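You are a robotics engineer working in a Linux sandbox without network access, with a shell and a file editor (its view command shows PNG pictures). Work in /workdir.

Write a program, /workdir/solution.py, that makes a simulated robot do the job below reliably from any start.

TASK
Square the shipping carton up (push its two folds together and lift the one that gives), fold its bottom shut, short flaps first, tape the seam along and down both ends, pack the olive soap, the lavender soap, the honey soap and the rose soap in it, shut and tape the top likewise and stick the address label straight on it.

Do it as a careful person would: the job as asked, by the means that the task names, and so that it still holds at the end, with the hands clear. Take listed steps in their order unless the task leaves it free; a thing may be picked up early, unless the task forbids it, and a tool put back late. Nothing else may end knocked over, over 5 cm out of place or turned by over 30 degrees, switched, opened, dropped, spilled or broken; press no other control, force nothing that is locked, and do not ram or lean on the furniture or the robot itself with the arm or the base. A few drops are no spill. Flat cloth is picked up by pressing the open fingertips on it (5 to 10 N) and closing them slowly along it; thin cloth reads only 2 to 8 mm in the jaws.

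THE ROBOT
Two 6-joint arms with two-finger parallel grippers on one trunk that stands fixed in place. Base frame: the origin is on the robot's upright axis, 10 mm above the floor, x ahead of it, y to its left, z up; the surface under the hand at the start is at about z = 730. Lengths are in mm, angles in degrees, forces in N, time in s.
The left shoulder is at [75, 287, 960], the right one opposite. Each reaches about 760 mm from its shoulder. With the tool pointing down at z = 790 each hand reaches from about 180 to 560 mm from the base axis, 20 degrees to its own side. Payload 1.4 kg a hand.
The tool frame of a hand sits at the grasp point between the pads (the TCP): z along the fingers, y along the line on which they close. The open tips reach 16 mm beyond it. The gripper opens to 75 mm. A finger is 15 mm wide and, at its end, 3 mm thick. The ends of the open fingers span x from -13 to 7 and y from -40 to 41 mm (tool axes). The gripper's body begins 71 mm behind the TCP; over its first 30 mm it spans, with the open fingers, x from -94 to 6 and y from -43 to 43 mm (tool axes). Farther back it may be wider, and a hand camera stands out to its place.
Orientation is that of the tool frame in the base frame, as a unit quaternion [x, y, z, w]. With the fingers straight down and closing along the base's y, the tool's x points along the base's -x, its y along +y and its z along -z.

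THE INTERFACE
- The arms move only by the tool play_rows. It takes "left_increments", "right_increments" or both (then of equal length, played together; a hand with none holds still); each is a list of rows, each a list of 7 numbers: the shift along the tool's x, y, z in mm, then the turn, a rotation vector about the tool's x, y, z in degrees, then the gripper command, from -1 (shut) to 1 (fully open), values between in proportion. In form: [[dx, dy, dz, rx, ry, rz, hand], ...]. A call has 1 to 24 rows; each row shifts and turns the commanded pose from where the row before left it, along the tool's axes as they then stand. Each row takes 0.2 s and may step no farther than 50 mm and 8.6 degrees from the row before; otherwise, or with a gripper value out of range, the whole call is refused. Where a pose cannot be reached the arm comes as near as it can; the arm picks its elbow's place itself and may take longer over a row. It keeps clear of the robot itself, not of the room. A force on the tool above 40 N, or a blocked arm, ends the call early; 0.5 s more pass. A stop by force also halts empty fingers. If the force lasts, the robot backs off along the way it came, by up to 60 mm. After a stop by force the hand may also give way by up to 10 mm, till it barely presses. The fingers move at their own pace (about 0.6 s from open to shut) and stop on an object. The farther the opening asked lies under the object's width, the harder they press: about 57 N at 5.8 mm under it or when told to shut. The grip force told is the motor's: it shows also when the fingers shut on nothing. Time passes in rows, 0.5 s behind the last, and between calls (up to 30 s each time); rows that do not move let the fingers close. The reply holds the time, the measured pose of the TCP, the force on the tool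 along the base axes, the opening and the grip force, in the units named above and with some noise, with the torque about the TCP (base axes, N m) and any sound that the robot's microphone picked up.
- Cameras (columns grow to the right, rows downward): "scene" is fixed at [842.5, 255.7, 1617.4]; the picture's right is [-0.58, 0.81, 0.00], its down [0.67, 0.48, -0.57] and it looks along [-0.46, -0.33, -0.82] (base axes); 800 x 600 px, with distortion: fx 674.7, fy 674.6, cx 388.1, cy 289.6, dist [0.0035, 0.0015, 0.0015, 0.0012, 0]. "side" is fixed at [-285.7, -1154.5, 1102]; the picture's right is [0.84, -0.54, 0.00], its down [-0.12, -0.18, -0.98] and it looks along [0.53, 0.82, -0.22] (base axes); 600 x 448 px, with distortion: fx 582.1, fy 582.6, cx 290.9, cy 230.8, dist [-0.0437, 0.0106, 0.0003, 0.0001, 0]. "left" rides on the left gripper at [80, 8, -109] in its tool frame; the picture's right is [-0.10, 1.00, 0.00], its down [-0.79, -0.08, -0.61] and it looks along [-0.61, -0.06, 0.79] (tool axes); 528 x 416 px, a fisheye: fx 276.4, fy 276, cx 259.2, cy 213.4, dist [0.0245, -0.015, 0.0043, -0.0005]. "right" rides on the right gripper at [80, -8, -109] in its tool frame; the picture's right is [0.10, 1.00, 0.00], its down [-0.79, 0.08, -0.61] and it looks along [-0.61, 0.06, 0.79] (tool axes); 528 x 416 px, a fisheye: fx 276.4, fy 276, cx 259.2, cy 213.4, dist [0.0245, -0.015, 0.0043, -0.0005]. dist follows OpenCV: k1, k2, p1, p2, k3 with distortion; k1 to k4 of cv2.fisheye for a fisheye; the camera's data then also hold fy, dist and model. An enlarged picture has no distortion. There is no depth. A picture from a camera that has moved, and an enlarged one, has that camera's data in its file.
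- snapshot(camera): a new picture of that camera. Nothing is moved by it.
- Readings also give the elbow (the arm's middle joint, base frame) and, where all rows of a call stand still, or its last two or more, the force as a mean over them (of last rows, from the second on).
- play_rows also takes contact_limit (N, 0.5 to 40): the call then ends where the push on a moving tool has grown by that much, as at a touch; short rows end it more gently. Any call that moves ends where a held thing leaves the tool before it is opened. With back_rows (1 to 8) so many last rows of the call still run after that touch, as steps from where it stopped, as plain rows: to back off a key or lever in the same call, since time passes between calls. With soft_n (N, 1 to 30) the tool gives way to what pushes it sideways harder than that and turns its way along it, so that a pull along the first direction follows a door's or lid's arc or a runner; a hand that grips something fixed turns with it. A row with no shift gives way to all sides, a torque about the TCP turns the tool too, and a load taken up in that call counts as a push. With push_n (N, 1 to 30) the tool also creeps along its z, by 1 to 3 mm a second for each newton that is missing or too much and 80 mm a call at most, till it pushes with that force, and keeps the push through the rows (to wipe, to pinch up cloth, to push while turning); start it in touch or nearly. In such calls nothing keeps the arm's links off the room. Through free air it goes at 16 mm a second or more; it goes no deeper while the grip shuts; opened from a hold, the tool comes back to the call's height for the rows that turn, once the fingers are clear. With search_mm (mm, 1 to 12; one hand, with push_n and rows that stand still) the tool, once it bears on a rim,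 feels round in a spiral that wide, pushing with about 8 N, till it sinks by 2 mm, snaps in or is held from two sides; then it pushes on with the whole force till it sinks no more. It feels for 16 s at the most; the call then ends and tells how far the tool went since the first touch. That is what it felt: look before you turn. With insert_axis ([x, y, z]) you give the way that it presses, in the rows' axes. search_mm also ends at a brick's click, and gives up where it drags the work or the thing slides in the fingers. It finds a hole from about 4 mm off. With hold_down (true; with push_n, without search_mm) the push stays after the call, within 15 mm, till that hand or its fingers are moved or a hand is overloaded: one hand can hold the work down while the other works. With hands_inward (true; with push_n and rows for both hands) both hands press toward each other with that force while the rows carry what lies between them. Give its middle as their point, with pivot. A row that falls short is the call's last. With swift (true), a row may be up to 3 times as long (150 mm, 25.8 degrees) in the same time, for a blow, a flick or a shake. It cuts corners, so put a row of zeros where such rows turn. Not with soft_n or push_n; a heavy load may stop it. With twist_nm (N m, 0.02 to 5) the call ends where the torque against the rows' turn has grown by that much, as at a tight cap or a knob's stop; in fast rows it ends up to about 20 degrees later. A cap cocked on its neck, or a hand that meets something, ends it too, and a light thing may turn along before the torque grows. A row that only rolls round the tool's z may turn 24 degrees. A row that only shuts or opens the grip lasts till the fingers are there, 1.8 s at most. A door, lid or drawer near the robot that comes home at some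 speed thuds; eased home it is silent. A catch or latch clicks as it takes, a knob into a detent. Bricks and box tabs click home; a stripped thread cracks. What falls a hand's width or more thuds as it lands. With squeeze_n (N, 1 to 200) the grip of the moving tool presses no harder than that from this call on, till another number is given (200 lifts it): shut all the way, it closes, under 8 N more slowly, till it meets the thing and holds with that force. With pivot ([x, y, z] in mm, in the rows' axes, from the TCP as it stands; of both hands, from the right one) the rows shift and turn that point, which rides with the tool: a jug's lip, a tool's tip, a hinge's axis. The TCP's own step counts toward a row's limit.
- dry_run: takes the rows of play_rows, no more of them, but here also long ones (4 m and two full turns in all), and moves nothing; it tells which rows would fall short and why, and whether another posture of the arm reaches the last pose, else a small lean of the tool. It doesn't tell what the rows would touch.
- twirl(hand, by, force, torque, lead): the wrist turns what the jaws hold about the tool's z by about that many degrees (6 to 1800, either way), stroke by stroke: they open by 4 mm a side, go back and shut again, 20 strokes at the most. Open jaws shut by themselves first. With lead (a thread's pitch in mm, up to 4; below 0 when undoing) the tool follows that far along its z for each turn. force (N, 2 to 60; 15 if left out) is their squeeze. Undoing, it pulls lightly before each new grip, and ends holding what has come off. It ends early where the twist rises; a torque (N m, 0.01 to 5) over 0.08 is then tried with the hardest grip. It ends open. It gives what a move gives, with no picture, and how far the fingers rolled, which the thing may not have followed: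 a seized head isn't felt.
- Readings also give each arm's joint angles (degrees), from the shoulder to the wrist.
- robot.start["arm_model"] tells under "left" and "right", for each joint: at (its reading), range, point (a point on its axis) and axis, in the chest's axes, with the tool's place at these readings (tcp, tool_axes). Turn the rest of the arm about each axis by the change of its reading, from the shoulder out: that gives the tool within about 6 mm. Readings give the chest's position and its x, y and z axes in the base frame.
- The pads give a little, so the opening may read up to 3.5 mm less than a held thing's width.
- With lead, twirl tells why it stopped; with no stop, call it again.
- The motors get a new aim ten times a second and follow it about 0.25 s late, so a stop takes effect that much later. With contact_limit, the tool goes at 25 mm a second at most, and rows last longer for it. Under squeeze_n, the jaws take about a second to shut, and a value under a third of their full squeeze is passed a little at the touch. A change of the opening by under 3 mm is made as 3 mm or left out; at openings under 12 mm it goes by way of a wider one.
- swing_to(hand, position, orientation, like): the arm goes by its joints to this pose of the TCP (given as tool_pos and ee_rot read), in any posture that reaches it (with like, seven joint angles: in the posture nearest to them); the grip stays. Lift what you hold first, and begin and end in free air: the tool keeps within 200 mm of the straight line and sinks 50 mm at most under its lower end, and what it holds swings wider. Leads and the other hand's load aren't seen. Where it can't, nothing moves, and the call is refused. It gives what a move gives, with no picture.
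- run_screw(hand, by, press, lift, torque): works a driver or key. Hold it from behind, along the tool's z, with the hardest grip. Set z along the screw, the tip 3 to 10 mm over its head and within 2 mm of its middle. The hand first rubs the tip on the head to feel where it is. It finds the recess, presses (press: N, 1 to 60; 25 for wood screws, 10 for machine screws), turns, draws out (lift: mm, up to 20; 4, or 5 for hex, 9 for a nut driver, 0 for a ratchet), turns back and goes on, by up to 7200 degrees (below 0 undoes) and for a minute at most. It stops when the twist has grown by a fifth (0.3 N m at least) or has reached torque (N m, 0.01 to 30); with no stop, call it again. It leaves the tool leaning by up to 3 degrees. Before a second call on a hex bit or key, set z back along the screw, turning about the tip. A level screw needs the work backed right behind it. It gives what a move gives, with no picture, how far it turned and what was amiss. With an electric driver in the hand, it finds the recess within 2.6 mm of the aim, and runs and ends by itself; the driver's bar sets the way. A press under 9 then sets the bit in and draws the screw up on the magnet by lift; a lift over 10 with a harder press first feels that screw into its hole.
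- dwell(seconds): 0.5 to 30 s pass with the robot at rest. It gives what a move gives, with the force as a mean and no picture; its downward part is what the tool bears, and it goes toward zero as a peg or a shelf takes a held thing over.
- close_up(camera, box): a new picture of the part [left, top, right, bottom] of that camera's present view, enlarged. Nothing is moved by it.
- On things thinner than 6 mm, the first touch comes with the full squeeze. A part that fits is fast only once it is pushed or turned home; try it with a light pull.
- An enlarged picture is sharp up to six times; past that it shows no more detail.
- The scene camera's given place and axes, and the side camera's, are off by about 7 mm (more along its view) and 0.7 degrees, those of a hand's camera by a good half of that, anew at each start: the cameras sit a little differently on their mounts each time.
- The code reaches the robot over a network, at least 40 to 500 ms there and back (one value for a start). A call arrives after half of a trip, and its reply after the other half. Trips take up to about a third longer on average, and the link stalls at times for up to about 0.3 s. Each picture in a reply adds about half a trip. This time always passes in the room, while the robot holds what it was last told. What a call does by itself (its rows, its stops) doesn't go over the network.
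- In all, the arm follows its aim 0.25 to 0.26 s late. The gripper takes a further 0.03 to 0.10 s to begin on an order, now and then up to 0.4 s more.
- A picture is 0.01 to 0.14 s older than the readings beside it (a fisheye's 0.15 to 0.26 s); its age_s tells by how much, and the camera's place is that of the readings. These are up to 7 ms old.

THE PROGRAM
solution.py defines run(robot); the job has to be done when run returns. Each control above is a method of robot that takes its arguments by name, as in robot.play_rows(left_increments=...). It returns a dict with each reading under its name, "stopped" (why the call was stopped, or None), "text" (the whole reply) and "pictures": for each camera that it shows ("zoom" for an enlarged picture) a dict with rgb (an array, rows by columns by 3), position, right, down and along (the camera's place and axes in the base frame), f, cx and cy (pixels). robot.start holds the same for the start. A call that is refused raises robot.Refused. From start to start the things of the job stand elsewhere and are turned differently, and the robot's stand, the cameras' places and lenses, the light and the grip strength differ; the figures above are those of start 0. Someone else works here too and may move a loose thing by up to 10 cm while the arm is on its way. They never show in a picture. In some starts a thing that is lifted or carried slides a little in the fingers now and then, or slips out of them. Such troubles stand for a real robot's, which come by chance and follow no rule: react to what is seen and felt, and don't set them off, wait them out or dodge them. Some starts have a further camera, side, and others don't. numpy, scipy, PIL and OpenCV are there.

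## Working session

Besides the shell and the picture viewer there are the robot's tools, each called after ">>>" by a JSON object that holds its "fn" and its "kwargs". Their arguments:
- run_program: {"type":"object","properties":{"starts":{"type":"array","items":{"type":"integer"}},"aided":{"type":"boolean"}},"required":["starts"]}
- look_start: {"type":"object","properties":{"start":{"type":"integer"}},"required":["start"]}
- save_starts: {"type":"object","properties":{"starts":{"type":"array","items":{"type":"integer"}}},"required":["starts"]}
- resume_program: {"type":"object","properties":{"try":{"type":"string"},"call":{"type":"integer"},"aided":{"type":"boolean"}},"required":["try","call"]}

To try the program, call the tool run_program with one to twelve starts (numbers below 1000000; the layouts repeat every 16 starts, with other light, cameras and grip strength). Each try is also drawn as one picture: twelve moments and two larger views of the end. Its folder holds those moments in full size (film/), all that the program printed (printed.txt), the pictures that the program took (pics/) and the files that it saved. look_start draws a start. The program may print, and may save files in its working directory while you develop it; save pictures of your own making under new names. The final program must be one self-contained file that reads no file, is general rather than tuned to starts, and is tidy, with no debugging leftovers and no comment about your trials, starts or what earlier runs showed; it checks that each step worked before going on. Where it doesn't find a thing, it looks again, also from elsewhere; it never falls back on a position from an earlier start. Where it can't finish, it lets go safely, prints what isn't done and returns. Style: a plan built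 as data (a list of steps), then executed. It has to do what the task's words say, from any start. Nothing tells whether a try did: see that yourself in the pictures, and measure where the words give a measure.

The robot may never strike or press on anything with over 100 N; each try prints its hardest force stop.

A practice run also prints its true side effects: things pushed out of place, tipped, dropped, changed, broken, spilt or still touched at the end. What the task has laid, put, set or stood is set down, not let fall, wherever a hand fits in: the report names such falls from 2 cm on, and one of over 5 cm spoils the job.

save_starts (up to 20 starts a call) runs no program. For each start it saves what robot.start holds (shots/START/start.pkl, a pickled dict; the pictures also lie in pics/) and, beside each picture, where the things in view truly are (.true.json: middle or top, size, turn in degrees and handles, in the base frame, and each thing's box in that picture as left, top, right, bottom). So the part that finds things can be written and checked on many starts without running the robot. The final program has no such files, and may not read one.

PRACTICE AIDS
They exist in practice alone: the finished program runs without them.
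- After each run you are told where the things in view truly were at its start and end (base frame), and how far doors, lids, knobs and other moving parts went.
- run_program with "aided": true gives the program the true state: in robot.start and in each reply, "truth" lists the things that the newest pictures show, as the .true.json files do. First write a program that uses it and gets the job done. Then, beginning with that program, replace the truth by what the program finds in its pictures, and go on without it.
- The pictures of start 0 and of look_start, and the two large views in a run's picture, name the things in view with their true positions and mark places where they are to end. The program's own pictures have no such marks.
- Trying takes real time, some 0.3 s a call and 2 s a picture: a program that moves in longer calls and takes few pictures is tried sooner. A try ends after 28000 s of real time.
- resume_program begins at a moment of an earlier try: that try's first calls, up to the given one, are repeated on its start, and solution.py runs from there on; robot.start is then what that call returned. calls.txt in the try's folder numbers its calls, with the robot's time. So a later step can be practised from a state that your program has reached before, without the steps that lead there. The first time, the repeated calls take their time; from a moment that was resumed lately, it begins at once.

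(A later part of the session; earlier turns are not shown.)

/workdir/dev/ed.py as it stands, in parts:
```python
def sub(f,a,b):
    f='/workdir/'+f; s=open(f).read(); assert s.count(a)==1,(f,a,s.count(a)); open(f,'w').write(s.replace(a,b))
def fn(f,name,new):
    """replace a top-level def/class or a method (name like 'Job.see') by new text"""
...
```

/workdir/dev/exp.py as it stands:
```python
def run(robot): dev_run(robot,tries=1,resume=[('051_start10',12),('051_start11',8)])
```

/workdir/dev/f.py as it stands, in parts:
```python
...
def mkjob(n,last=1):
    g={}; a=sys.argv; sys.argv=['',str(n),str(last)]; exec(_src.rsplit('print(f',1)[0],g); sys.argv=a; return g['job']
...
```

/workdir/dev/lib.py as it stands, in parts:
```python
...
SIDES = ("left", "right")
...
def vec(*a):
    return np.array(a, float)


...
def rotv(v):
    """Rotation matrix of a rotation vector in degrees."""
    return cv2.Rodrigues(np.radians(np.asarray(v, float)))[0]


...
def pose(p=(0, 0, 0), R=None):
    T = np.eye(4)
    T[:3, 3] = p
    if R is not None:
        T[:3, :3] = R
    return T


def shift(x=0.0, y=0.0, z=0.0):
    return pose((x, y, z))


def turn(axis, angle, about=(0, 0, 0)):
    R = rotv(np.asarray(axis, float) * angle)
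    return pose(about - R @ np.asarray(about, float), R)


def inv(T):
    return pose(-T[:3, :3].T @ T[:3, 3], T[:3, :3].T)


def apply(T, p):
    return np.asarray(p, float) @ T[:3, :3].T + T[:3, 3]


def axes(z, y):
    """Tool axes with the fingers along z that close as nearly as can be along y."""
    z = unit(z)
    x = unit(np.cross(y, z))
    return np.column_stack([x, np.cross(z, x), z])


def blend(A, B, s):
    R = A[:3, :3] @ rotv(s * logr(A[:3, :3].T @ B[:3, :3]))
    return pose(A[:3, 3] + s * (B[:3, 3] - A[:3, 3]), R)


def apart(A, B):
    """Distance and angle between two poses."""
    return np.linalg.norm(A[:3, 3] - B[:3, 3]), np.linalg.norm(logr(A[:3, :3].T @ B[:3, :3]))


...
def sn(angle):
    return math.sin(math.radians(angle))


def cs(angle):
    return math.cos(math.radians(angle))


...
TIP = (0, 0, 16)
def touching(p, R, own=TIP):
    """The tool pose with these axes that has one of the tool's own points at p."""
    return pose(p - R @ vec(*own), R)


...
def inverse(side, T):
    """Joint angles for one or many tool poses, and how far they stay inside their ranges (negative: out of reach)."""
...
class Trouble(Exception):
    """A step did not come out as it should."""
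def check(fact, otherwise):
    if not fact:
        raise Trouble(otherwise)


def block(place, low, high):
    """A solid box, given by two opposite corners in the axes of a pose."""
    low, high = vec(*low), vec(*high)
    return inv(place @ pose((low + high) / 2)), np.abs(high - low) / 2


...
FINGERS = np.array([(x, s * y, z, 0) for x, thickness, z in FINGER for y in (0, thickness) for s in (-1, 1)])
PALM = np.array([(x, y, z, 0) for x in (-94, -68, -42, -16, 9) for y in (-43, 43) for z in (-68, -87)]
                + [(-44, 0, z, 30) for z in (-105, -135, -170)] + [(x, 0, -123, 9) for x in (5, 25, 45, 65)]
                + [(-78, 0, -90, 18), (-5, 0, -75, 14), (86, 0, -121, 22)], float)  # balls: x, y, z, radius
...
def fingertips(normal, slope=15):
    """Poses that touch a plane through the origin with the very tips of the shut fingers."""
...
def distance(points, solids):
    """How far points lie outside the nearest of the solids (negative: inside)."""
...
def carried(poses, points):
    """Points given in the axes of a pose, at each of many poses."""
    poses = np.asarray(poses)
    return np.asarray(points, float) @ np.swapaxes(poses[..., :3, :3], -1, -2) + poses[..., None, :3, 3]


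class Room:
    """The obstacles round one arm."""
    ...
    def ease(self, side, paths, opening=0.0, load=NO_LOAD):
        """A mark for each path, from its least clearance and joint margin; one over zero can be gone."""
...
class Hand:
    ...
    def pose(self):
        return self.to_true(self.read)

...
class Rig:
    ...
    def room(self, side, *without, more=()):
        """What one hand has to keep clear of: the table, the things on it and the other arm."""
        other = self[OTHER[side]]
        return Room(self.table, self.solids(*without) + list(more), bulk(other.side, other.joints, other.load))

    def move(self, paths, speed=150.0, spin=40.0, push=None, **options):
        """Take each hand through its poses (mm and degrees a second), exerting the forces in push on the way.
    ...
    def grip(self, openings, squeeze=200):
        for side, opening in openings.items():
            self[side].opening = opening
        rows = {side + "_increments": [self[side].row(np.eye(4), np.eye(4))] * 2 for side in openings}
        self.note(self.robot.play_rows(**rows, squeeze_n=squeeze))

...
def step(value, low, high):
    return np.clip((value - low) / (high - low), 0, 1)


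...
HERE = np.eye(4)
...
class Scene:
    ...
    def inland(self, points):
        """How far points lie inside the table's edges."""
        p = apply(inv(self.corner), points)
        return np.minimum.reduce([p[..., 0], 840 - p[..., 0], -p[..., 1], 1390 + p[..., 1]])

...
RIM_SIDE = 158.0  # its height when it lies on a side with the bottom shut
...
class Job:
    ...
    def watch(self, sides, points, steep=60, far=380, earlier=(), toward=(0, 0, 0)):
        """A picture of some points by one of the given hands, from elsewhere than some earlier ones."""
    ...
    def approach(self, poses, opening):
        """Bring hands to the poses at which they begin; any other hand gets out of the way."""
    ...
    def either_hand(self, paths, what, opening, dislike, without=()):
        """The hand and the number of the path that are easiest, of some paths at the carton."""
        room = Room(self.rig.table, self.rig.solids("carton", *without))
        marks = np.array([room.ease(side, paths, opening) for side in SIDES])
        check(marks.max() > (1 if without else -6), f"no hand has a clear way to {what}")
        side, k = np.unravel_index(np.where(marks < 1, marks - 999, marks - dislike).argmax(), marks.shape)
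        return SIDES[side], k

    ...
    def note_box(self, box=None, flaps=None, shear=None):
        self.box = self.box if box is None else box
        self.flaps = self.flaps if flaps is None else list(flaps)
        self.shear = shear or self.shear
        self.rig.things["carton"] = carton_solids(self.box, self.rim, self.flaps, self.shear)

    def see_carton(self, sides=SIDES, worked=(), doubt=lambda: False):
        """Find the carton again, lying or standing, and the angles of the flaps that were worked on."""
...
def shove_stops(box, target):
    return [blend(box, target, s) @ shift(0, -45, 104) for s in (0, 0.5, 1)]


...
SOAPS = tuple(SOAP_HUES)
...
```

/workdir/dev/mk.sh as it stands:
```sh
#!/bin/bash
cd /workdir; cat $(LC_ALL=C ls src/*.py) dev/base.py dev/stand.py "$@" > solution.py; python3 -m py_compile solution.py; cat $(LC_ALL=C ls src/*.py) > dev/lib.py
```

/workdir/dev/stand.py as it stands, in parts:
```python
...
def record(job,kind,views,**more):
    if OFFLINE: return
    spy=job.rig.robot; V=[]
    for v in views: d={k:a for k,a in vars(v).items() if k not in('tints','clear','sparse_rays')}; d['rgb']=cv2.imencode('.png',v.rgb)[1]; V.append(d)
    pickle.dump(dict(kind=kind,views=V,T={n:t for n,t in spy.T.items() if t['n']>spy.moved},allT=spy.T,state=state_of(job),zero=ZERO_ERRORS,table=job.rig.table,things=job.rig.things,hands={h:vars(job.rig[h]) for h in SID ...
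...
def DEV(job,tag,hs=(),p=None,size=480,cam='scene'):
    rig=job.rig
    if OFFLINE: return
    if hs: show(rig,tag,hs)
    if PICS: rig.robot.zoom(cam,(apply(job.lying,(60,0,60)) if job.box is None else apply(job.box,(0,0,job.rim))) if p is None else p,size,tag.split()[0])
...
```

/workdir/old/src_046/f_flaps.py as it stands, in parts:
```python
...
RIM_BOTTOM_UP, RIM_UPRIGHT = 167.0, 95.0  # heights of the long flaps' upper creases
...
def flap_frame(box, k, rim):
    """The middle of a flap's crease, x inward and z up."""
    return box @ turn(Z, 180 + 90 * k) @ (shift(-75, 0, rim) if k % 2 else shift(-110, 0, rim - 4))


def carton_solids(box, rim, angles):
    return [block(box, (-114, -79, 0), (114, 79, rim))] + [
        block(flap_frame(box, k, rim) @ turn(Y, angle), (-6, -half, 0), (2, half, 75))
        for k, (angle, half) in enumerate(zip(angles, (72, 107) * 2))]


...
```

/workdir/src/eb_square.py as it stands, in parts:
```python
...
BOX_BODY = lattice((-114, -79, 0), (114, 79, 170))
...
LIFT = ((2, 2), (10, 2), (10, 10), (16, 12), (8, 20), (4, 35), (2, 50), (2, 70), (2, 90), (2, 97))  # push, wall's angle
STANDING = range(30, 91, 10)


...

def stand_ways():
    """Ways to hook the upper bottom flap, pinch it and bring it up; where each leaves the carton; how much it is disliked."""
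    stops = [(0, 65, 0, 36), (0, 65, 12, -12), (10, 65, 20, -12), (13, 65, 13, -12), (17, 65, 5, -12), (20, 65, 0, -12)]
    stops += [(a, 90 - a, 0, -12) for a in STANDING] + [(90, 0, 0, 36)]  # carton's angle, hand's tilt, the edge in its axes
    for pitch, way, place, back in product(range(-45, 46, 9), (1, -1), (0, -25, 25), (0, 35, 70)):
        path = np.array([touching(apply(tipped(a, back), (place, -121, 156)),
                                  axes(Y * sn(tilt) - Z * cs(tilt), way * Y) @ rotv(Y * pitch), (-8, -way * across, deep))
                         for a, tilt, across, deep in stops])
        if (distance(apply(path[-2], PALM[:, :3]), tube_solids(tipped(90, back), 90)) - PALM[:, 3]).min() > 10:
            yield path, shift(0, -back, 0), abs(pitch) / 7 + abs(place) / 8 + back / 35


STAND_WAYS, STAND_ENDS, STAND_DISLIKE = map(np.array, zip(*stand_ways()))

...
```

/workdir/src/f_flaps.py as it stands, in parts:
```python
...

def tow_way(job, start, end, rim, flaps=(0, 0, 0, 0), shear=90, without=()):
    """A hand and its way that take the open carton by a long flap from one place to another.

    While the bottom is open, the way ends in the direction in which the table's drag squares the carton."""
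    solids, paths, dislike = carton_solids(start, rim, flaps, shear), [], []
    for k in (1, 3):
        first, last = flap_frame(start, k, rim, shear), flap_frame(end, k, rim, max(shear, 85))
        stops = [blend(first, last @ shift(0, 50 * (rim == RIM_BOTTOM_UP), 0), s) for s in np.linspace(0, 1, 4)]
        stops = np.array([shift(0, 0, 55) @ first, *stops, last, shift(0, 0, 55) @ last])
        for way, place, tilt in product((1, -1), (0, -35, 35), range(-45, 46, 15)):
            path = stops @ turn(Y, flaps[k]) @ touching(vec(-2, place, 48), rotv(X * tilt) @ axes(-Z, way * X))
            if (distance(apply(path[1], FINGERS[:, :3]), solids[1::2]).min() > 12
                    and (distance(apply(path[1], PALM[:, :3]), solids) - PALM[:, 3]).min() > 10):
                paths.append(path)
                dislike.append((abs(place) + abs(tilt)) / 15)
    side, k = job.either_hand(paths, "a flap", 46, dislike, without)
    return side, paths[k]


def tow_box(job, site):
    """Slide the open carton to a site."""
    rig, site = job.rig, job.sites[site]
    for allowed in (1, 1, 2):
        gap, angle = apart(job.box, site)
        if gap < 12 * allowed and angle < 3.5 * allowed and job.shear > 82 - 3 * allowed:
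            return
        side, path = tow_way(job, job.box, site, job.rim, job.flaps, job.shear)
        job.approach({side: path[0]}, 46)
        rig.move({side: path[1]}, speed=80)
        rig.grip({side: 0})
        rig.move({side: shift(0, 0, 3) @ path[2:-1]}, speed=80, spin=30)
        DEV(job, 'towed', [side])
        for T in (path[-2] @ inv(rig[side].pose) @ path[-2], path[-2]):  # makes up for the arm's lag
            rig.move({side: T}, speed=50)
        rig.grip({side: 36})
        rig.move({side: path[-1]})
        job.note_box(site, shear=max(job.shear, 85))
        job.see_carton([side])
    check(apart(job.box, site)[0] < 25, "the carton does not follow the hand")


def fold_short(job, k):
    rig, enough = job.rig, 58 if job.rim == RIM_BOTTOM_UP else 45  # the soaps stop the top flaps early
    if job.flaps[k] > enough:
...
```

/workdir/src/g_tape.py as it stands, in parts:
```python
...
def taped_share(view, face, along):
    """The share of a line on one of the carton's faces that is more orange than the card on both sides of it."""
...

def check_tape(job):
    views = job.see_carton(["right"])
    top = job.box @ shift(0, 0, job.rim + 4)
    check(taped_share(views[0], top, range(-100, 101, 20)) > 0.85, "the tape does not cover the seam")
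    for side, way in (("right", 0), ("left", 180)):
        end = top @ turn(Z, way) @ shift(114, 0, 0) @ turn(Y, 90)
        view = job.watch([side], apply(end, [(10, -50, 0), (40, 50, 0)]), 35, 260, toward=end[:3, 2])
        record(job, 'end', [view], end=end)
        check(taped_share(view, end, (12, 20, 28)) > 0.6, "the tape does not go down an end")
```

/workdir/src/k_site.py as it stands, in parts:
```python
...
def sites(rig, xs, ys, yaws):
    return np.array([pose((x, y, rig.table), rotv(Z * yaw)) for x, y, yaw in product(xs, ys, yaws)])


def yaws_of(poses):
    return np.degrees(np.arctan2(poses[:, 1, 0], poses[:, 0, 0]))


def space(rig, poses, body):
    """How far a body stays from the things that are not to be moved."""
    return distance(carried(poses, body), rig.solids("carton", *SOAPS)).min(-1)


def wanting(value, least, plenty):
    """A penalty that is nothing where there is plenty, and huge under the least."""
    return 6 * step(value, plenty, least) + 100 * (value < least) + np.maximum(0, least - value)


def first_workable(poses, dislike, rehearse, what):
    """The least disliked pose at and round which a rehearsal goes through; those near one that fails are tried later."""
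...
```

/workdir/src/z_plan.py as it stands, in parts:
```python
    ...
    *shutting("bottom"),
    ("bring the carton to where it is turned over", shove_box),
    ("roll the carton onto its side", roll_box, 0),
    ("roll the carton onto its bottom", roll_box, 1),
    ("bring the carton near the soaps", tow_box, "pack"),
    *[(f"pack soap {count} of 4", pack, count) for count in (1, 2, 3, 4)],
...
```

View /workdir/dev/m.png

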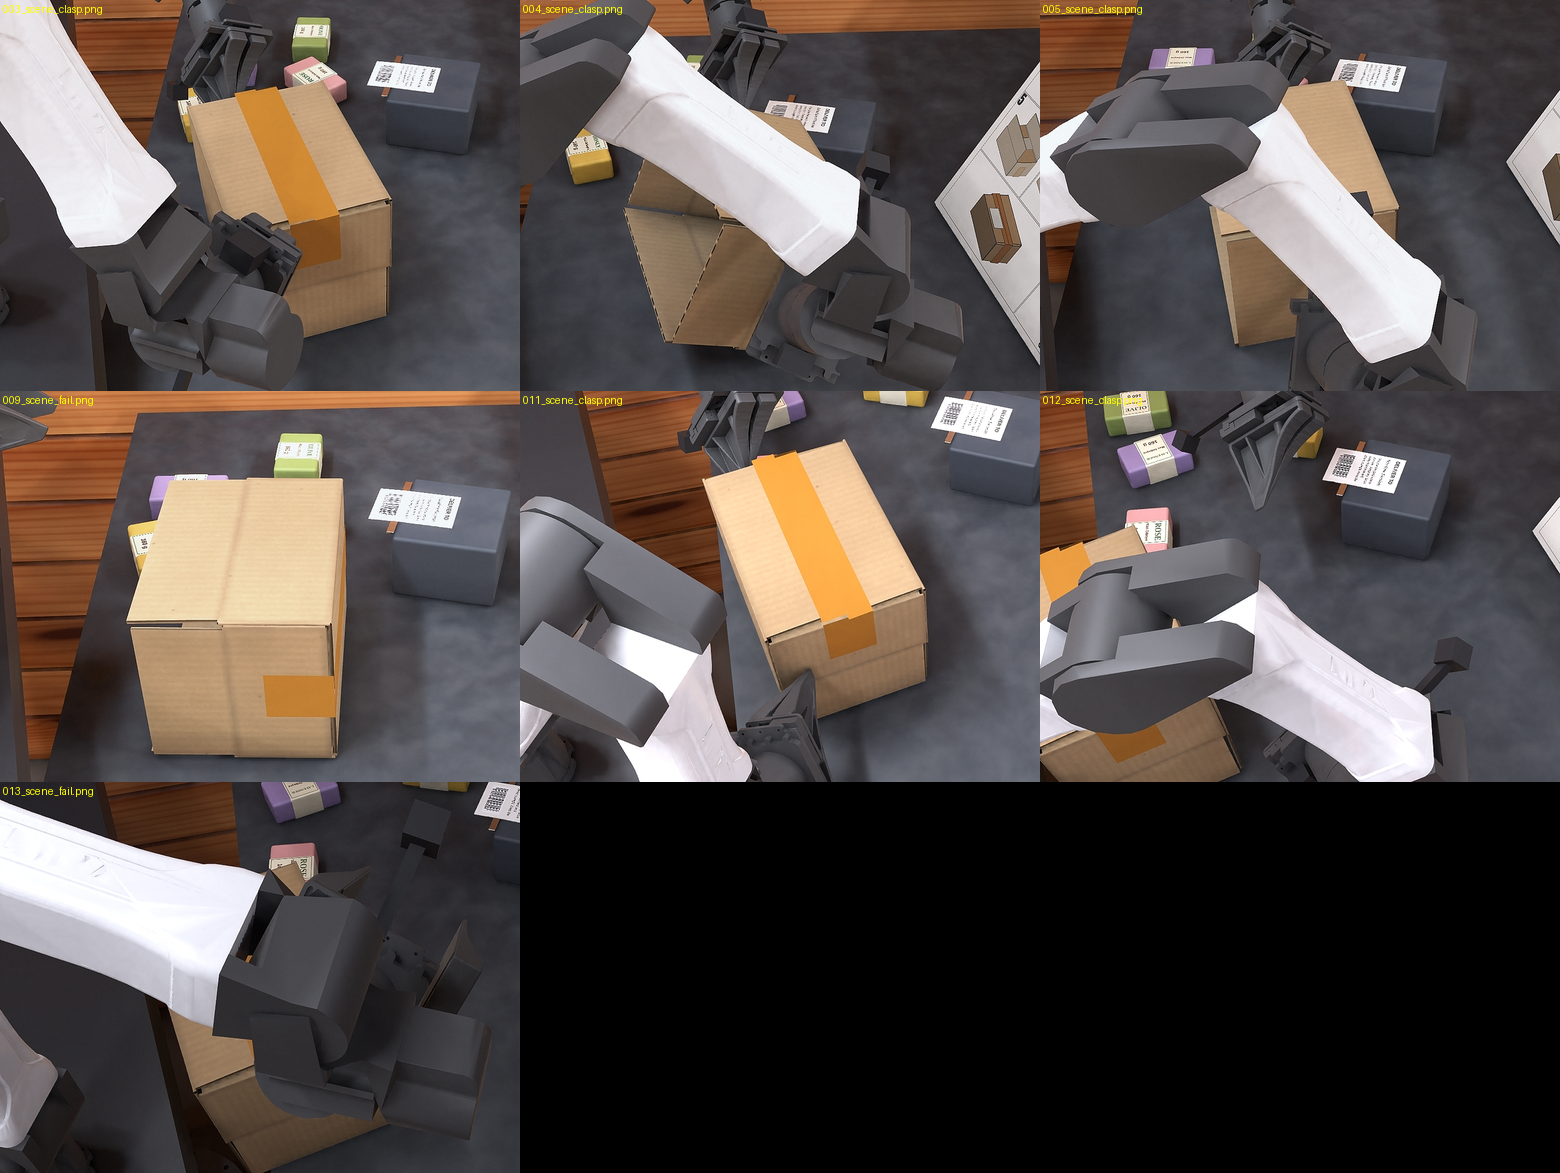

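```bash
cd /workdir; cat src/k_site.py
```

```text
# ---------------------------------------------------------------- where to work

WOBBLES = ((0, 0, 0), (7, 7, 3), (-7, -7, 3), (7, -7, -3), (-7, 7, -3))


def sites(rig, xs, ys, yaws):
    return np.array([pose((x, y, rig.table), rotv(Z * yaw)) for x, y, yaw in product(xs, ys, yaws)])


def yaws_of(poses):
    return np.degrees(np.arctan2(poses[:, 1, 0], poses[:, 0, 0]))


def space(rig, poses, body):
    """How far a body stays from the things that are not to be moved."""
    return distance(carried(poses, body), rig.solids("carton", *SOAPS)).min(-1)


def wanting(value, least, plenty):
    """A penalty that is nothing where there is plenty, and huge under the least."""
    return 6 * step(value, plenty, least) + 100 * (value < least) + np.maximum(0, least - value)


def first_workable(poses, dislike, rehearse, what):
    """The least disliked pose at and round which a rehearsal goes through; those near one that fails are tried later."""
    best = (0, None)
    for _ in range(30):
        k, passed = dislike.argmin(), 0
        with suppress(Trouble):
            for wobble in WOBBLES:
                rehearse(slid(poses[k], wobble))
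                passed += 1
        best = max(best, (passed * (1 if dislike[k] < 100 else 0.1), k), key=lambda tried: tried[0])
        if passed == len(WOBBLES):
            break
        away = np.linalg.norm((poses - poses[k])[:, :2] * (100, 100, 0, 1), axis=(1, 2))
        dislike = dislike + 1000 * (away < 1) + 2 * step(away, 60, 0)
    check(best[0], f"there is no room to {what}")
    log('  site', what.split()[0], I(poses[best[1]][:2, 3]), round(heading(poses[best[1]][:3, 0])), 'd', round(dislike[best[1]] % 1000), *[best[0]] * (best[0] < 5))
    return poses[best[1]]


def work_site(job):
    rig = job.rig
    boxes = sites(rig, range(400, 521, 10), range(-300, 41, 20), range(-64, -45, 3))
    taping = np.minimum(*(stroke_marks(rig, boxes @ shift(0, 0, rim + 4), SOAPS) for rim in (RIM_BOTTOM_UP, RIM_UPRIGHT)))
    dislike = (wanting(space(rig, boxes, BOX_BODY), 18, 50) + wanting(taping, 1, 18)
               + wanting(job.scene.inland(carried(boxes, BOX_BODY)).min(1), -15, 25)
               + np.abs(yaws_of(boxes) + 53) / 3 + np.linalg.norm(boxes[:, :2, 3] - (425, -150), axis=1) / 30)

    def rehearse(box):
        clasp_ways(rig, shove_stops(box, box), SOAPS)
        for rim in (RIM_BOTTOM_UP, RIM_UPRIGHT):
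            wedge_way(rig, box, rim, SOAPS)
            brace_way(rig, box @ shift(0, 0, rim + 4), GUN_GRASP, SOAPS)
        for rim, k in product((RIM_BOTTOM_UP, RIM_UPRIGHT), range(4)):
            ramp_way(rig, box, rim, k, SOAPS)

    return first_workable(boxes, dislike, rehearse, "shut the carton")


def turning_site(job):
    rig, work = job.rig, job.sites["work"]
    boxes = sites(rig, range(320, 481, 15), range(-290, 81, 25), (-100, -88, -76))
    dislike = (wanting(space(rig, boxes, ROLL_ROOM), 12, 45) + wanting(job.scene.inland(carried(boxes, BOX_BODY)).min(1), -25, 15)
               + np.abs(yaws_of(boxes) + 88) / 4 + np.linalg.norm(boxes[:, :2, 3] - (390, -90), axis=1) / 30)

    def rehearse(box):
        clasp_ways(rig, shove_stops(work, box), SOAPS)
        for roll in ROLLS:
            stops, box = roll_stops(box, *roll)
            clasp_ways(rig, stops, SOAPS)

    return first_workable(boxes, dislike, rehearse, "turn the carton over")


def packing_site(job):
    rig, work, rolled = job.rig, job.sites["work"], job.sites["turn"] @ shift(0, 90, 0)
    boxes = sites(rig, range(320, 481, 15), range(-140, 101, 20), range(-146, -113, 8))
    reach = inverse("left", boxes[:, None, None] @ PACK_POSES[:2, np.abs(PACKINGS[:, 1]) == 12])[1].max(2).min(1)
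    across = np.array([wrap(heading(box[:3, 3] - ARM_BASE["left"]) - heading(box[:3, 1])) for box in boxes])
    ways = np.array([[blend(box, end, s) for end in (work, rolled) for s in (0.25, 0.5, 0.75)] for box in boxes])
    dislike = (wanting(space(rig, boxes, BOX_BODY), 15, 45) + wanting(space(rig, ways, BOX_BODY).min(1), 5, 25)
               + wanting(job.scene.inland(carried(boxes, BOX_BODY)).min(1), -60, 10) + wanting(reach, 2, 15)
               + wanting(-np.abs(across), -14, -5) + np.linalg.norm((boxes - work)[:, :2, 3], axis=1) / 40)

    def rehearse(box):
        for k in range(4):
            berth_pose(rig, box, k, 4)
        for start, end in ((rolled, box), (box, work)):
            tow_way(job, start, end, RIM_UPRIGHT, without=SOAPS)

    return first_workable(boxes, dislike, rehearse, "pack the carton")


def squaring_site(job):
    rig, flat = job.rig, job.lying
    poses = np.concatenate([[flat], sites(rig, range(320, 501, 15), range(-280, 81, 20), range(-104, -63, 8))])
    room = Room(rig.table, rig.solids("carton", *SOAPS))
    marks = [(room.ease(side, (poses[:, None, None] @ ways[:, ::every]).reshape(len(poses) * len(ways), -1, 4, 4), opening)
              .reshape(len(poses), -1) - LEANING_DISLIKE).max(1)
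             for side, ways, every, opening in (("left", HOLD_WAYS, 3, 0), ("right", LIFT_WAYS, 2, 75), ("right", BEND_WAYS, 7, 0))]
    rising = np.vstack([apply(tipped(a, 0), TUBE_BODY[::2]) for a in (20, 40, 60, 75)])
    dislike = (wanting(np.minimum(space(rig, poses, FLAT_BODY), space(rig, poses, rising)), 12, 40)
               + wanting(job.scene.inland(carried(poses, TUBE_BODY)).min(1), -10, 15) + 2 * wanting(np.min(marks, axis=0), 3, 20)
               + np.abs(yaws_of(poses) + 88) / 8 + np.linalg.norm((poses - flat)[:, :2, 3], axis=1) / 80)
    dislike += wanting(poses[:, 0, 3], 355, 410) + wanting(-poses[:, 1, 3] + job.scene["label"][1, 3], -80, 100)
    ways = np.array([[dragged(flat, T, s) for s in (0.35, 0.7)] for T in poses])
    dislike += 15 * step(space(rig, ways, FLAT_BODY[::2]).min(1), 15, -15)
    dislike[0] -= 4

    def rehearse(lying):
        room.choose("right", lying @ LIFT_WAYS, "the fold", 75)
        pin_way(rig, lying, room.choose("right", lying @ BEND_WAYS, "the wall"), SOAPS)
        stand_way(job, lying, SOAPS)

    return first_workable(poses, dislike, rehearse, "square the carton")


def choose_sites(job):
    job.sites["work"] = work_site(job)
    job.sites["turn"] = turning_site(job)
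    job.sites["pack"] = packing_site(job)
    job.sites["square"] = squaring_site(job)


def make_room(job):
    """Move the soaps that lie where the carton or the hands have to go, or out of the left hand's reach."""
    scene, work, turning, square = job.scene, job.sites["work"], job.sites["turn"], job.sites["square"]
    zones = [block(blend(work, turning, s), (-134, -99, 0), (134, 99, 50)) for s in (0, 0.5)]
    zones += [block(turning, (-140, -175, 0), (140, 190, 50)), block(job.sites["pack"], (-160, -110, 0), (160, 110, 50))]
    if job.box is None:
        zones += [block(square, (-170, -55, 0), (320, 55, 50)), block(square, (-132, -135, 0), (132, 150, 50))]
        zones += [block(dragged(job.lying, square, s), (-111 - 18 * s, -121 - 18 * s, 0), (261 + 18 * s, 121 + 18 * s, 50))
                  for s in (0.33, 0.67, 1)]
    for _ in range(9):
        handy = {name: [within_reach(job, side, name) for side in SIDES] for name in SOAPS}
        amiss = [name for name in SOAPS if not handy[name][0] or distance(apply(scene[name], SOAP_OUTLINE), zones).min() < 0]
        if not amiss:
            return
        name = max(amiss, key=lambda name: (any(handy[name]), not handy[name][0]))
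        job.see(name)
        if not within_reach(job, "left", name):
            fetch_soap(job, name, soap_grasp(-30))
            continue
        spots = free_spots(job, name, zones)
        shift_soap(job, name, spots, np.minimum(distance(spots[:, :3, 3], zones), 110) / 15 - np.linspace(0, 3, len(spots))
                   + np.clip(left_marks(job, name, spots, PACK_GRASP), 0, 15))
    raise Trouble("a soap is still in the way")


def look_round(job):
    """Calibrate the arms on the table's things, and find them all."""
    rig, scene = job.rig, job.scene
    views, disagreement = survey(rig)
    check(disagreement < 0.6, "the pictures of the table do not agree")
    record(job, 'survey', views)
    find_all(job, views)


def find_all(job, views):
    rig, scene = job.rig, job.scene
    for view in views:
        note_robot(view, rig[view.side].mount @ rig[view.side].mount_error)
    scene.find_table(views)
    missing = [name for name in KINDS if name not in scene.places and not scene.find(name, views)]
    if missing:
        views = [job.watch(SIDES, [(450, y, rig.table)], 66, 420) for y in (250, 0, -250, -500)]
    for name in missing:
        check(scene.find(name, views), f"the {name} is not to be seen")
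    job.note_tube(scene["carton"], 2)
```

```bash
cd /workdir && cat > src/h_turn.py <<'E'


# ---------------------------------------------------------------- turning the carton over

END_TIPS = {side: pose(114 * out) @ fingertips(out, 8) for side, out in zip(SIDES, (-X, X))}
AXLE = vec(0, -50, 108)  # held here between two fingertips, the carton swings round by its own weight
ROLL = np.array([shift(0, y, 108 * cs(a) + 129 * sn(a) + clear) @ turn(X, -a) @ pose(-AXLE) for a, y, clear in
                 ((0, -50, 0), (25, -58, 5), (50, -68, 14), (63, -31, 8), (76, 5, 5), (90, 40, 2))])
ROLL_STOPS = np.array([pose(apply(T, AXLE), rotv(X * a)) for T, a in zip(ROLL, (22, 0, -22, -22, -22, -22))])
ROLLED = shift(0, 17, 0)
ROLL_ROOM = carried(ROLL, BOX_BODY[::2]).reshape(-1, 3)


def clasp_ways(rig, boxes, stops, without=()):
    """Ways for two fingertips that take the carton by its ends and lead the line between them through some poses."""
    rooms = [Room(rig.table, rig.solids("carton", *without) + [block(box, (-98, -79, 0), (98, 79, 171))])
             for box in (boxes[0], *boxes, boxes[-1])]
    paths = {}
    for side, out in zip(SIDES, (-X, X)):
        ways = np.array([stops[0] @ pose(24 * out), *stops, stops[-1] @ pose(24 * out)]) @ END_TIPS[side][:, None]
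        keep = inverse(side, ways)[1].min(1) > 1
        marks = np.min([room.ease(side, ways[keep, k:k + 1]) for k, room in enumerate(rooms)], axis=0)
        check(marks.max(initial=0) > 6, f"the {side} hand has no clear way to the carton's end")
        paths[side] = ways[keep][(np.where(marks > 6, marks, -99) - 15 * END_TIPS[side][keep, :3, 2] @ out).argmax()]
        MARKS[side] = marks.max(), paths[side][0, :3, 2] @ stops[0][:3, 0]
    return paths
MARKS = {}


def clasp(job, boxes, stops):
    rig, paths = job.rig, clasp_ways(job.rig, boxes, stops)
    along = np.array([stops[0], *stops, stops[-1]])[:, :3, 0]
    job.approach({side: path[0] for side, path in paths.items()}, 0)
    for part, force, speed in ((1, 0, 40), (1, 9, 20), (slice(2, -1), 9, 60), (-2, 0, 40), (-1, 0, 80)):
        pushes = {side: (s * force * along[part], TIP) for side, s in zip(SIDES, (1, -1))}
        poses = {side: path[part].copy() for side, path in paths.items()}
        for side in SIDES:
            poses[side][..., :3, 3] += pushes[side][0] / 3
        rig.move(poses, speed=speed, spin=30, push=pushes)
        if speed == 60: DEV(job, 'clasp', SIDES, stops[-1][:3, 3], 550)


def shove_way(box, target):
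    boxes = np.array([blend(box, target, s) for s in (0, 0.5, 1)])
    return boxes, boxes @ pose(AXLE)


def rehearse_turn(job, box, without=()):
    check(distance(apply(box, ROLL_ROOM), job.rig.solids("carton", *without)).min() > 10, "there is no room to roll the carton")
    clasp_ways(job.rig, box @ ROLL, box @ ROLL_STOPS, without)
    stand_way(job, box @ ROLLED, BOX_HALF, without)


def shove_box(job):
    """Slide the carton to where it can be turned over, unless it stands there."""
    for _ in range(3):
        with suppress(Trouble):
            return rehearse_turn(job, job.box)
        clasp(job, *shove_way(job.box, job.sites["turn"]))
        job.box = job.sites["turn"]
        job.see_carton()
    raise Trouble("the carton does not follow the hands")


def see_stance(job):
    """Tell by the tape on its end which way up the carton is."""
    job.see_carton()
    for side, out in (("right", 1), ("left", -1))[::1 - 2 * (job.attempt % 2)]:
        with suppress(Trouble):
            points = apply(job.box, [(114 * out, y, z) for y in (-50, 50) for z in (25, 145)])
            view = job.watch([side], points, 35, 300, toward=out * job.box[:3, 0])
            shares = {rim: taped_share(view, job.box @ bottom @ end_face(90 - 90 * out), (12, 20, 28)) for rim, bottom in
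                      ((RIM_BOTTOM_UP, shift(0, 0, 171)), (RIM_SIDE, shift(0, 85, 79) @ turn(X, -90)), (RIM_UPRIGHT, turn(X, 180)))}
            record(job, 'stance', [view])
            if max(shares.values()) > 0.6:
                job.rim = max(shares, key=lambda rim: (shares[rim], rim == job.rim))
                return job.note_box(flaps=[90 * (job.rim == RIM_BOTTOM_UP)] * 4)
    raise Trouble("it is not to be seen which way up the carton is")


def roll_box(job):
    """Roll the carton onto its side, its opening toward the robot."""
    if job.rim != RIM_BOTTOM_UP:
        return
    shove_box(job)
    clasp(job, job.box @ ROLL, job.box @ ROLL_STOPS)
    job.box, job.rim, job.shear = job.box @ ROLLED, RIM_SIDE, 90
    see_stance(job)
    check(job.rim != RIM_BOTTOM_UP, "the carton has not rolled")


def right_box(job):
    """Stand the carton on its shut bottom."""
    if job.rim == RIM_SIDE:
        job.box, job.rim = lift_flap(job, job.box, BOX_HALF), RIM_UPRIGHT
        see_stance(job)
    check(job.rim == RIM_UPRIGHT, "the carton has not come upright")
E
cat > /tmp/e.py <<'E'
import sys; sys.path.insert(0,'dev')
from ed import *
f='src/eb_square.py'
sub(f,"STANDING = range(30, 91, 10)\n","TUBE_HALF, BOX_HALF = 121, 85  # half the lying carton's depth, with its bottom open and shut\n")
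fn(f,'tipped','''
def tipped(angle, back, half=TUBE_HALF):
    """The lying carton on its way up onto its far end, drawn back so that it comes to stand short of where it lay."""
    return shift(0, -(half + 79 + back) * step(angle, 20, 90), 0) @ turn(X, -angle, (0, half, 0))
''')
fn(f,'stand_ways','''
def stand_ways(half):
    """Ways to hook the upper long flap, pinch it and bring it up; where each leaves the carton; how much it is disliked."""
    stops = [(0, 65, 0, 36), (0, 65, 12, -12), (10, 65, 20, -12), (13, 65, 13, -12), (17, 65, 5, -12), (20, 65, 0, -12)]
    stops += [(a, 90 - a, 0, -12) for a in range(30, 91, 10)] + [(90, 0, 0, 36)]  # carton's angle, hand's tilt, the edge in its axes
    for pitch, way, place, back in product(range(-45, 46, 9), (1, -1), (0, -25, 25), (0, 35, 70)):
        path = np.array([touching(apply(tipped(a, back, half), (place, -half, 156)),
                                  axes(Y * sn(tilt) - Z * cs(tilt), way * Y) @ rotv(Y * pitch), (-8, -way * across, deep))
                         for a, tilt, across, deep in stops])
        standing = block(shift(0, -back, 0), (-114, -79, 0), (114, 79, 2 * half))
        if (distance(apply(path[-2], PALM[:, :3]), [standing]) - PALM[:, 3]).min() > 10:
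            yield path, shift(0, -back, 0), abs(pitch) / 7 + abs(place) / 8 + back / 35
''')
sub(f,"STAND_WAYS, STAND_ENDS, STAND_DISLIKE = map(np.array, zip(*stand_ways()))","STAND_WAYS = {half: [np.array(part) for part in zip(*stand_ways(half))] for half in (TUBE_HALF, BOX_HALF)}")
fn(f,'stand_way','''
def stand_way(job, lying, half, without=()):
    ways, ends, dislike = STAND_WAYS[half]
    overhang = -job.scene.inland(carried(lying @ ends, BOX_BODY)).min(1)
    side, k = job.either_hand(lying @ ways[:, (0, 1, 5, 9, 12, 13)], "the upper flap", 45,
                              dislike + 30 * step(overhang, -10, 40), without)
    return side, lying @ ways[k], lying @ ends[k]
''')
fn(f,'stand_up','''
def lift_flap(job, lying, half):
    """Stand the lying carton up by its upper flap; tells where it should then be."""
    rig = job.rig
    side, path, box = stand_way(job, lying, half)
    job.approach({side: path[0]}, 45)
    rig.move({side: path[1:3]}, speed=60)
    for T, opening in zip(path[3:], (30, 15, 0)):
        rig[side].opening = opening
        rig.move({side: T}, speed=60, squeeze_n=200)
    DEV(job, 'pinched', [side])
    check(rig[side].width > 1, "the flap is not in the fingers")
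    rig.move({side: path[6:-1]}, speed=100)
    rig.grip({side: 30})
    rig.move({side: path[-1]})
    return box


def stand_up(job):
    """Stand the squared carton on its top flaps."""
    if job.box is None:
        job.box, job.rim = lift_flap(job, job.lying, TUBE_HALF), RIM_BOTTOM_UP
        job.see_carton()
''')
f='src/g_tape.py'
sub(f,"def check_tape(job):",'''def end_face(way):
    """One of the carton's ends, from the middle of its shut top: x leads down it and z out of it."""
    return turn(Z, way) @ shift(114, 0, 0) @ turn(Y, 90)


def check_tape(job):''')
sub(f,"end = top @ turn(Z, way) @ shift(114, 0, 0) @ turn(Y, 90)","end = top @ end_face(way)")
f='src/f_flaps.py'
fn(f,'tow_way','''
def tow_way(job, start, end, rim, flaps=(0, 0, 0, 0), shear=90, without=()):
    """A hand and its way that take the open carton by a long flap from one place to another."""
    ways = list(product((1, 3), (1, -1), (0, -35, 35), range(-45, 46, 15)))
    grasps = np.array([flap_frame(HERE, k, rim, shear) @ turn(Y, flaps[k]) @ touching(vec(-2, place, 48), rotv(X * tilt) @ axes(-Z, way * X))
                       for k, way, place, tilt in ways])
    stops = np.array([shift(0, 0, 55) @ start] + [blend(start, end, s) for s in np.linspace(0, 1, 4)] + [shift(0, 0, 55) @ end])
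    solids = carton_solids(HERE, rim, flaps, shear)
    cramped = distance(carried(grasps, FINGERS[:, :3]), solids[1::2]).min(1) < 12
    cramped |= (distance(carried(grasps, PALM[:, :3]), solids) - PALM[:, 3]).min(1) < 10
    side, k = job.either_hand(stops @ grasps[~cramped, None], "a flap", 46, np.abs(ways)[~cramped, 2:].sum(1) / 15, without)
    return side, stops @ grasps[~cramped][k]
''')
fn(f,'tow_box','''
def tow_box(job, site):
    """Take the open carton to a site: through the air while it is empty, since the table's drag would skew it."""
    rig, site = job.rig, job.sites[site]
    for allowed in (1, 1.3, 2):
        gap, angle = apart(job.box, site)
        if gap < 12 * allowed and angle < 3.5 * allowed:
            return
        side, path = tow_way(job, job.box, site, job.rim, job.flaps, job.shear)
        job.approach({side: path[0]}, 46)
        rig.move({side: path[1]}, speed=80)
        rig.grip({side: 0})
        check(rig[side].width > 1, "the flap is not in the fingers")
        rig.move({side: shift(0, 0, 3 if job.packed else 24) @ path[1:-1]}, speed=80, spin=30)
        DEV(job, 'towed', [side])
        if job.packed:
            rig.move({side: path[-2] @ inv(rig[side].pose) @ path[-2]}, speed=50)  # makes up for the arm's lag
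        rig.move({side: path[-2]}, speed=50)
        rig.grip({side: 36})
        rig.move({side: path[-1]})
        job.box = site
        job.see_carton([side])
    check(apart(job.box, site)[0] < 25, "the carton does not follow the hand")
''')
f='src/k_site.py'
fn(f,'turning_site','''
def turning_site(job):
    rig, work = job.rig, job.sites["work"]
    boxes = sites(rig, range(350, 501, 15), range(-290, 81, 25), (-94, -86, -78, -70, -62))
    dislike = (wanting(space(rig, boxes, ROLL_ROOM), 18, 45) + wanting(job.scene.inland(carried(boxes, BOX_BODY)).min(1), -15, 15)
               + np.abs(yaws_of(boxes) + 82) / 6 + np.linalg.norm((boxes - work)[:, :2, 3], axis=1) / 30)

    def rehearse(box):
        rehearse_turn(job, box, SOAPS)
        clasp_ways(rig, *shove_way(work, box), SOAPS)

    return first_workable(boxes, dislike, rehearse, "turn the carton over")
''')
sub(f,"clasp_ways(rig, shove_stops(box, box), SOAPS)","clasp_ways(rig, *shove_way(box, box), SOAPS)")
sub(f,'job.sites["turn"] @ shift(0, 90, 0)','job.sites["turn"] @ ROLLED')
sub(f,"stand_way(job, lying, SOAPS)","stand_way(job, lying, TUBE_HALF, SOAPS)")
sub(f,"block(turning, (-140, -175, 0), (140, 190, 50))","block(turning, (-140, -120, 0), (140, 130, 50))")
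f='src/z_plan.py'
sub(f,'''    ("bring the carton to where it is turned over", shove_box),
    ("roll the carton onto its side", roll_box, 0),
    ("roll the carton onto its bottom", roll_box, 1),
''','''    ("roll the carton onto its side", roll_box),
    ("stand the carton on its bottom", right_box),
''')
E
python3 /tmp/e.py; dev/mk.sh dev/exp.py; cat dev/f.py | head -12 | cut -c1-250; cat > /tmp/m.py <<'E'
import sys; sys.path.insert(0,'/workdir/dev')
from f import *
job=mkjob(11,1); rig=job.rig; rig.things.clear()
print({h:len(w[0]) for h,w in S.STAND_WAYS.items()})
for yaw in (-60,-72,-86):
  print('yaw',yaw)
  for x in (370,410,450,490):
    o=[]
    for y in (0,-80,-160,-240):
        box=S.pose((x,y,rig.table),S.rotv(S.Z*yaw)); S.MARKS.clear()
        try: S.rehearse_turn(job,box,S.SOAPS); r=S.stand_way(job,box@S.ROLLED,85)[0][0]
        except S.Trouble as e: r='X'
        o.append(' '.join(f'{m:.0f}/{c:.1f}' for m,c in S.MARKS.values())+' '+r)
    print(x,' | '.join(f'{a:18}' for a in o))
E
python3 /tmp/m.py
```

```text
"""job(layout) = offline job on a cached scene"""
import os,sys,pickle,time; os.environ['OFFLINE']='1'; sys.path.insert(0,'/workdir'); sys.path.insert(0,'/workdir/dev')
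_src=open('/workdir/dev/fake.py').read()
def mkjob(n,last=1):
    g={}; a=sys.argv; sys.argv=['',str(n),str(last)]; exec(_src.rsplit('print(f',1)[0],g); sys.argv=a; return g['job']
from solution import *
import solution as S

def why(rig,side,P,opening=0,load=NO_LOAD,more={}):
    q,m=inverse(side,np.reshape(P,(-1,4,4))); print('  q',[I(a) for a in q[[0,-1]]],'margin',I(m))
    R={**{n:Room(0,s) for n,s in {**rig.things,'beam':[BEAM],**more}.items()},'table':Room(rig.table,[]),'arm':Room(0,[],rig.room(side).other)}
    print('  ',{n:I(c) for n,r in R.items() if (c:=r.clearance(side,q,opening,load)).min()<20})
{121: 150, 85: 150}
yaw -60
370 19/0.7 19/-0.8 l   | 19/0.8 19/-0.6 l   | 19/0.9 18/-0.6 l   | 19/0.9 2/-0.6 r   Traceback (most recent call last):
  File "/tmp/m.py", line 11, in <module>
    try: S.rehearse_turn(job,box,S.SOAPS); r=S.stand_way(job,box@S.ROLLED,85)[0][0]
         ~~~~~~~~~~~~~~~^^^^^^^^^^^^^^^^^
  File "/workdir/solution.py", line 2024, in rehearse_turn
    clasp_ways(job.rig, box @ ROLL, box @ ROLL_STOPS, without)
    ~~~~~~~~~~^^^^^^^^^^^^^^^^^^^^^^^^^^^^^^^^^^^^^^^^^^^^^^^^
  File "/workdir/solution.py", line 1998, in clasp_ways
    paths[side] = ways[keep][(np.where(marks > 6, marks, -99) - 15 * END_TIPS[side][keep, :3, 2] @ out).argmax()]
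                             ~~~~~~~~~~~~~~~~~~~~~~~~~~~~~~~~~~~~~~~~~~~~~~~~~~~~~~~~~~~~~~~~~~~~~~~~~~~~~~~~~^^
ValueError: attempt to get argmax of an empty sequence
```

```bash
cd /workdir && sed -i "s/f\"the {side} hand has no clear way to the carton's end\"/f\"no clear way leads the {side} hand to the carton's end\"/" src/h_turn.py; dev/mk.sh dev/exp.py; time python3 /tmp/m.py
```

```text
{121: 150, 85: 150}
yaw -60
370 19/0.7 19/-0.8 l   | 19/0.8 19/-0.6 l   | 19/0.9 18/-0.6 l   | 19/0.9 X          
410 19/0.9 19/-0.8 l   | 19/0.9 18/-0.6 l   | 19/0.9 18/-0.6 l   | 19/0.9 X          
450 19/0.9 18/-0.7 l   | 19/0.9 18/-0.6 l   | 19/0.9 15/-0.6 l   | 19/0.9 X          
490 19/0.9 8/-0.7 l    | 19/0.9 X           | 19/0.9 X           | 19/0.9 X          
yaw -72
370 19/0.9 19/-0.9 l   | 19/0.9 19/-0.7 l   | 19/0.9 18/-0.6 l   | 19/0.9 17/-0.6 r  
410 19/0.9 19/-0.9 l   | 19/0.9 19/-0.7 l   | 19/0.9 18/-0.6 l   | 19/0.9 18/-0.6 r  
450 19/0.9 19/-0.8 l   | 19/0.9 19/-0.7 l   | 19/0.9 18/-0.6 l   | 19/0.9 16/-0.6 r  
490 19/0.9 18/-0.8 l   | 19/0.9 18/-0.7 l   | 19/0.9 16/-0.6 l   | 19/0.9 11/-0.6 r  
yaw -86
370 19/0.9 19/-0.9 l   | 19/0.9 19/-0.9 l   | 19/0.9 18/-0.8 r   | 19/0.9 18/-0.6 r  
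410 19/0.9 19/-0.9 l   | 19/0.9 19/-0.9 l   | 19/0.9 19/-0.7 r   | 19/0.9 18/-0.6 r  
450 19/0.9 19/-0.9 l   | 19/0.9 19/-0.9 r   | 19/0.9 19/-0.7 r   | 19/0.9 18/-0.6 r  
490 19/0.9 19/-0.9 l   | 19/0.9 19/-0.8 r   | 19/0.9 19/-0.7 r   | 19/0.9 18/-0.6 r  
real	0m2.948s
user	0m3.306s
sys	0m0.065s
```

```bash
cd /workdir && sed -i "/MARKS/d" src/h_turn.py; echo "def run(robot): dev_run(robot,tries=1,resume=[('052_start10',13),('053_start11',13)])" > dev/exp.py; dev/mk.sh dev/exp.py
```

```text
(no output)
```

>>> {"fn": "resume_program", "kwargs": {"try": "052_start10", "call": 325, "aided": true}}

```text
start 10: the program ran to its end; ended at 648 s after 52 calls; force stops 0; side effects: so carton front top is still touched; picture: runs/054_start10/film.png
truly, at the start (base frame, mm): olive soap middle [323.0, 4.0, 754.0], turned 177.0 degrees; shipping carton inside top [362.0, -228.0, 816.0], turned -115.0 degrees; lavender soap middle [365.0, 193.0, 754.0], turned 164.0 degrees; honey soap middle [459.0, -22.0, 754.0], turned 159.0 degrees; rose soap middle [482.0, 115.0, 754.0], turned 111.0 degrees; address label middle [583.0, 9.0, 812.0], turned -120.0 degrees; shipping carton left bottom flap middle [341.0, -179.0, 745.0], turned to 0.0 degrees (shut 90.0, open 0.0); shipping carton front bottom flap middle [322.0, -209.0, 739.0], turned to 0.0 degrees (shut 90.0, open 0.0); shipping carton left wall middle [413.0, -213.0, 745.0], turned to 2.0 degrees (shut 90.0, open 0.0); shipping carton back bottom flap middle [258.0, -344.0, 748.0], turned to 0.0 degrees (shut 90.0, open 0.0); shipping carton left top flap middle [485.0, -247.0, 745.0], turned to 0.0 degrees (shut 90.0, open 0.0); shipping carton front top flap middle [474.0, -281.0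, 739.0], turned to 0.0 degrees (shut 90.0, open 0.0); shipping carton back wall middle [333.0, -380.0, 748.0], turned to 178.0 degrees (shut 90.0, open 0.0); shipping carton right bottom flap middle [246.0, -377.0, 741.0], turned to -0.0 degrees (shut 90.0, open 0.0); shipping carton right wall middle [318.0, -412.0, 741.0], turned to 2.0 degrees (shut 90.0, open 0.0); shipping carton back top flap middle [409.0, -416.0, 748.0], turned to 0.0 degrees (shut 90.0, open 0.0)
truly, at the end (base frame, mm): shipping carton middle [477.0, -108.0, 894.0], turned -59.0 degrees; olive soap middle [507.0, 234.0, 754.0], turned -109.0 degrees; lavender soap middle [365.0, 193.0, 754.0], turned 164.0 degrees; honey soap middle [312.0, 92.0, 754.0], turned -89.0 degrees; rose soap middle [482.0, 115.0, 754.0], turned 111.0 degrees; address label middle [583.0, 9.0, 812.0], turned -120.0 degrees; shipping carton front top flap middle [405.0, -151.0, 897.0], turned to 0.4 degrees (shut 90.0, open 0.0); shipping carton left top flap middle [349.0, -57.0, 820.0], turned to 0.4 degrees (shut 90.0, open 0.0); shipping carton right top flap middle [464.0, -248.0, 821.0], turned to -0.1 degrees (shut 90.0, open 0.0); shipping carton front bottom flap middle [515.0, -85.0, 854.0], turned to 90.2 degrees (shut 90.0, open 0.0); shipping carton back top flap middle [402.0, -157.0, 744.0], turned to 0.1 degrees (shut 90.0, open 0.0); shipping carton left wall middle [417.0, -15.0, 817.0], turned to 88.6 degrees (shut 90.0, open 0.0); shipping carton right wall middle [533.0, -207.0, 817.0], turned to 88.6 degrees (shut 90.0, open 0.0); shipping carton left bottom flap middle [473.0, -26.0, 817.0], turned to 89.9 degrees (shut 90.0, open 0.0); shipping carton right bottom flap middle [549.0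, -153.0, 815.0], turned to 89.9 degrees (shut 90.0, open 0.0); shipping carton back bottom flap middle [514.0, -90.0, 777.0], turned to 90.2 degrees (shut 90.0, open 0.0)
truly, parts that move: shipping carton left bottom flap turns from 90 (shut) to 0 (open) degrees: 0 at the start, 0 to 90 on the way, 89.9 at the end; shipping carton front bottom flap turns from 90 (shut) to 0 (open) degrees: 0 at the start, 0 to 90.3 on the way, 90.2 at the end; shipping carton left wall turns from 90 (shut) to 0 (open) degrees: 2 at the start, 2 to 88.7 on the way, 88.6 at the end; shipping carton back bottom flap turns from 90 (shut) to 0 (open) degrees: 0 at the start, 0 to 90.3 on the way, 90.2 at the end; shipping carton left top flap turns from 90 (shut) to 0 (open) degrees: 0 at the start, 0 to 0.4 on the way, 0.4 at the end; shipping carton front top flap turns from 90 (shut) to 0 (open) degrees: 0 at the start, 0 to 1.3 on the way, 0.4 at the end; shipping carton back wall turns from 90 (shut) to 0 (open) degrees: 178 at the start, 91.3 to 178 on the way, 91.4 at the end; shipping carton right bottom flap turns from 90 (shut) to 0 (open) degrees: -0 at the start, -0 to 90.1 on the way, 89.9 at the end
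```

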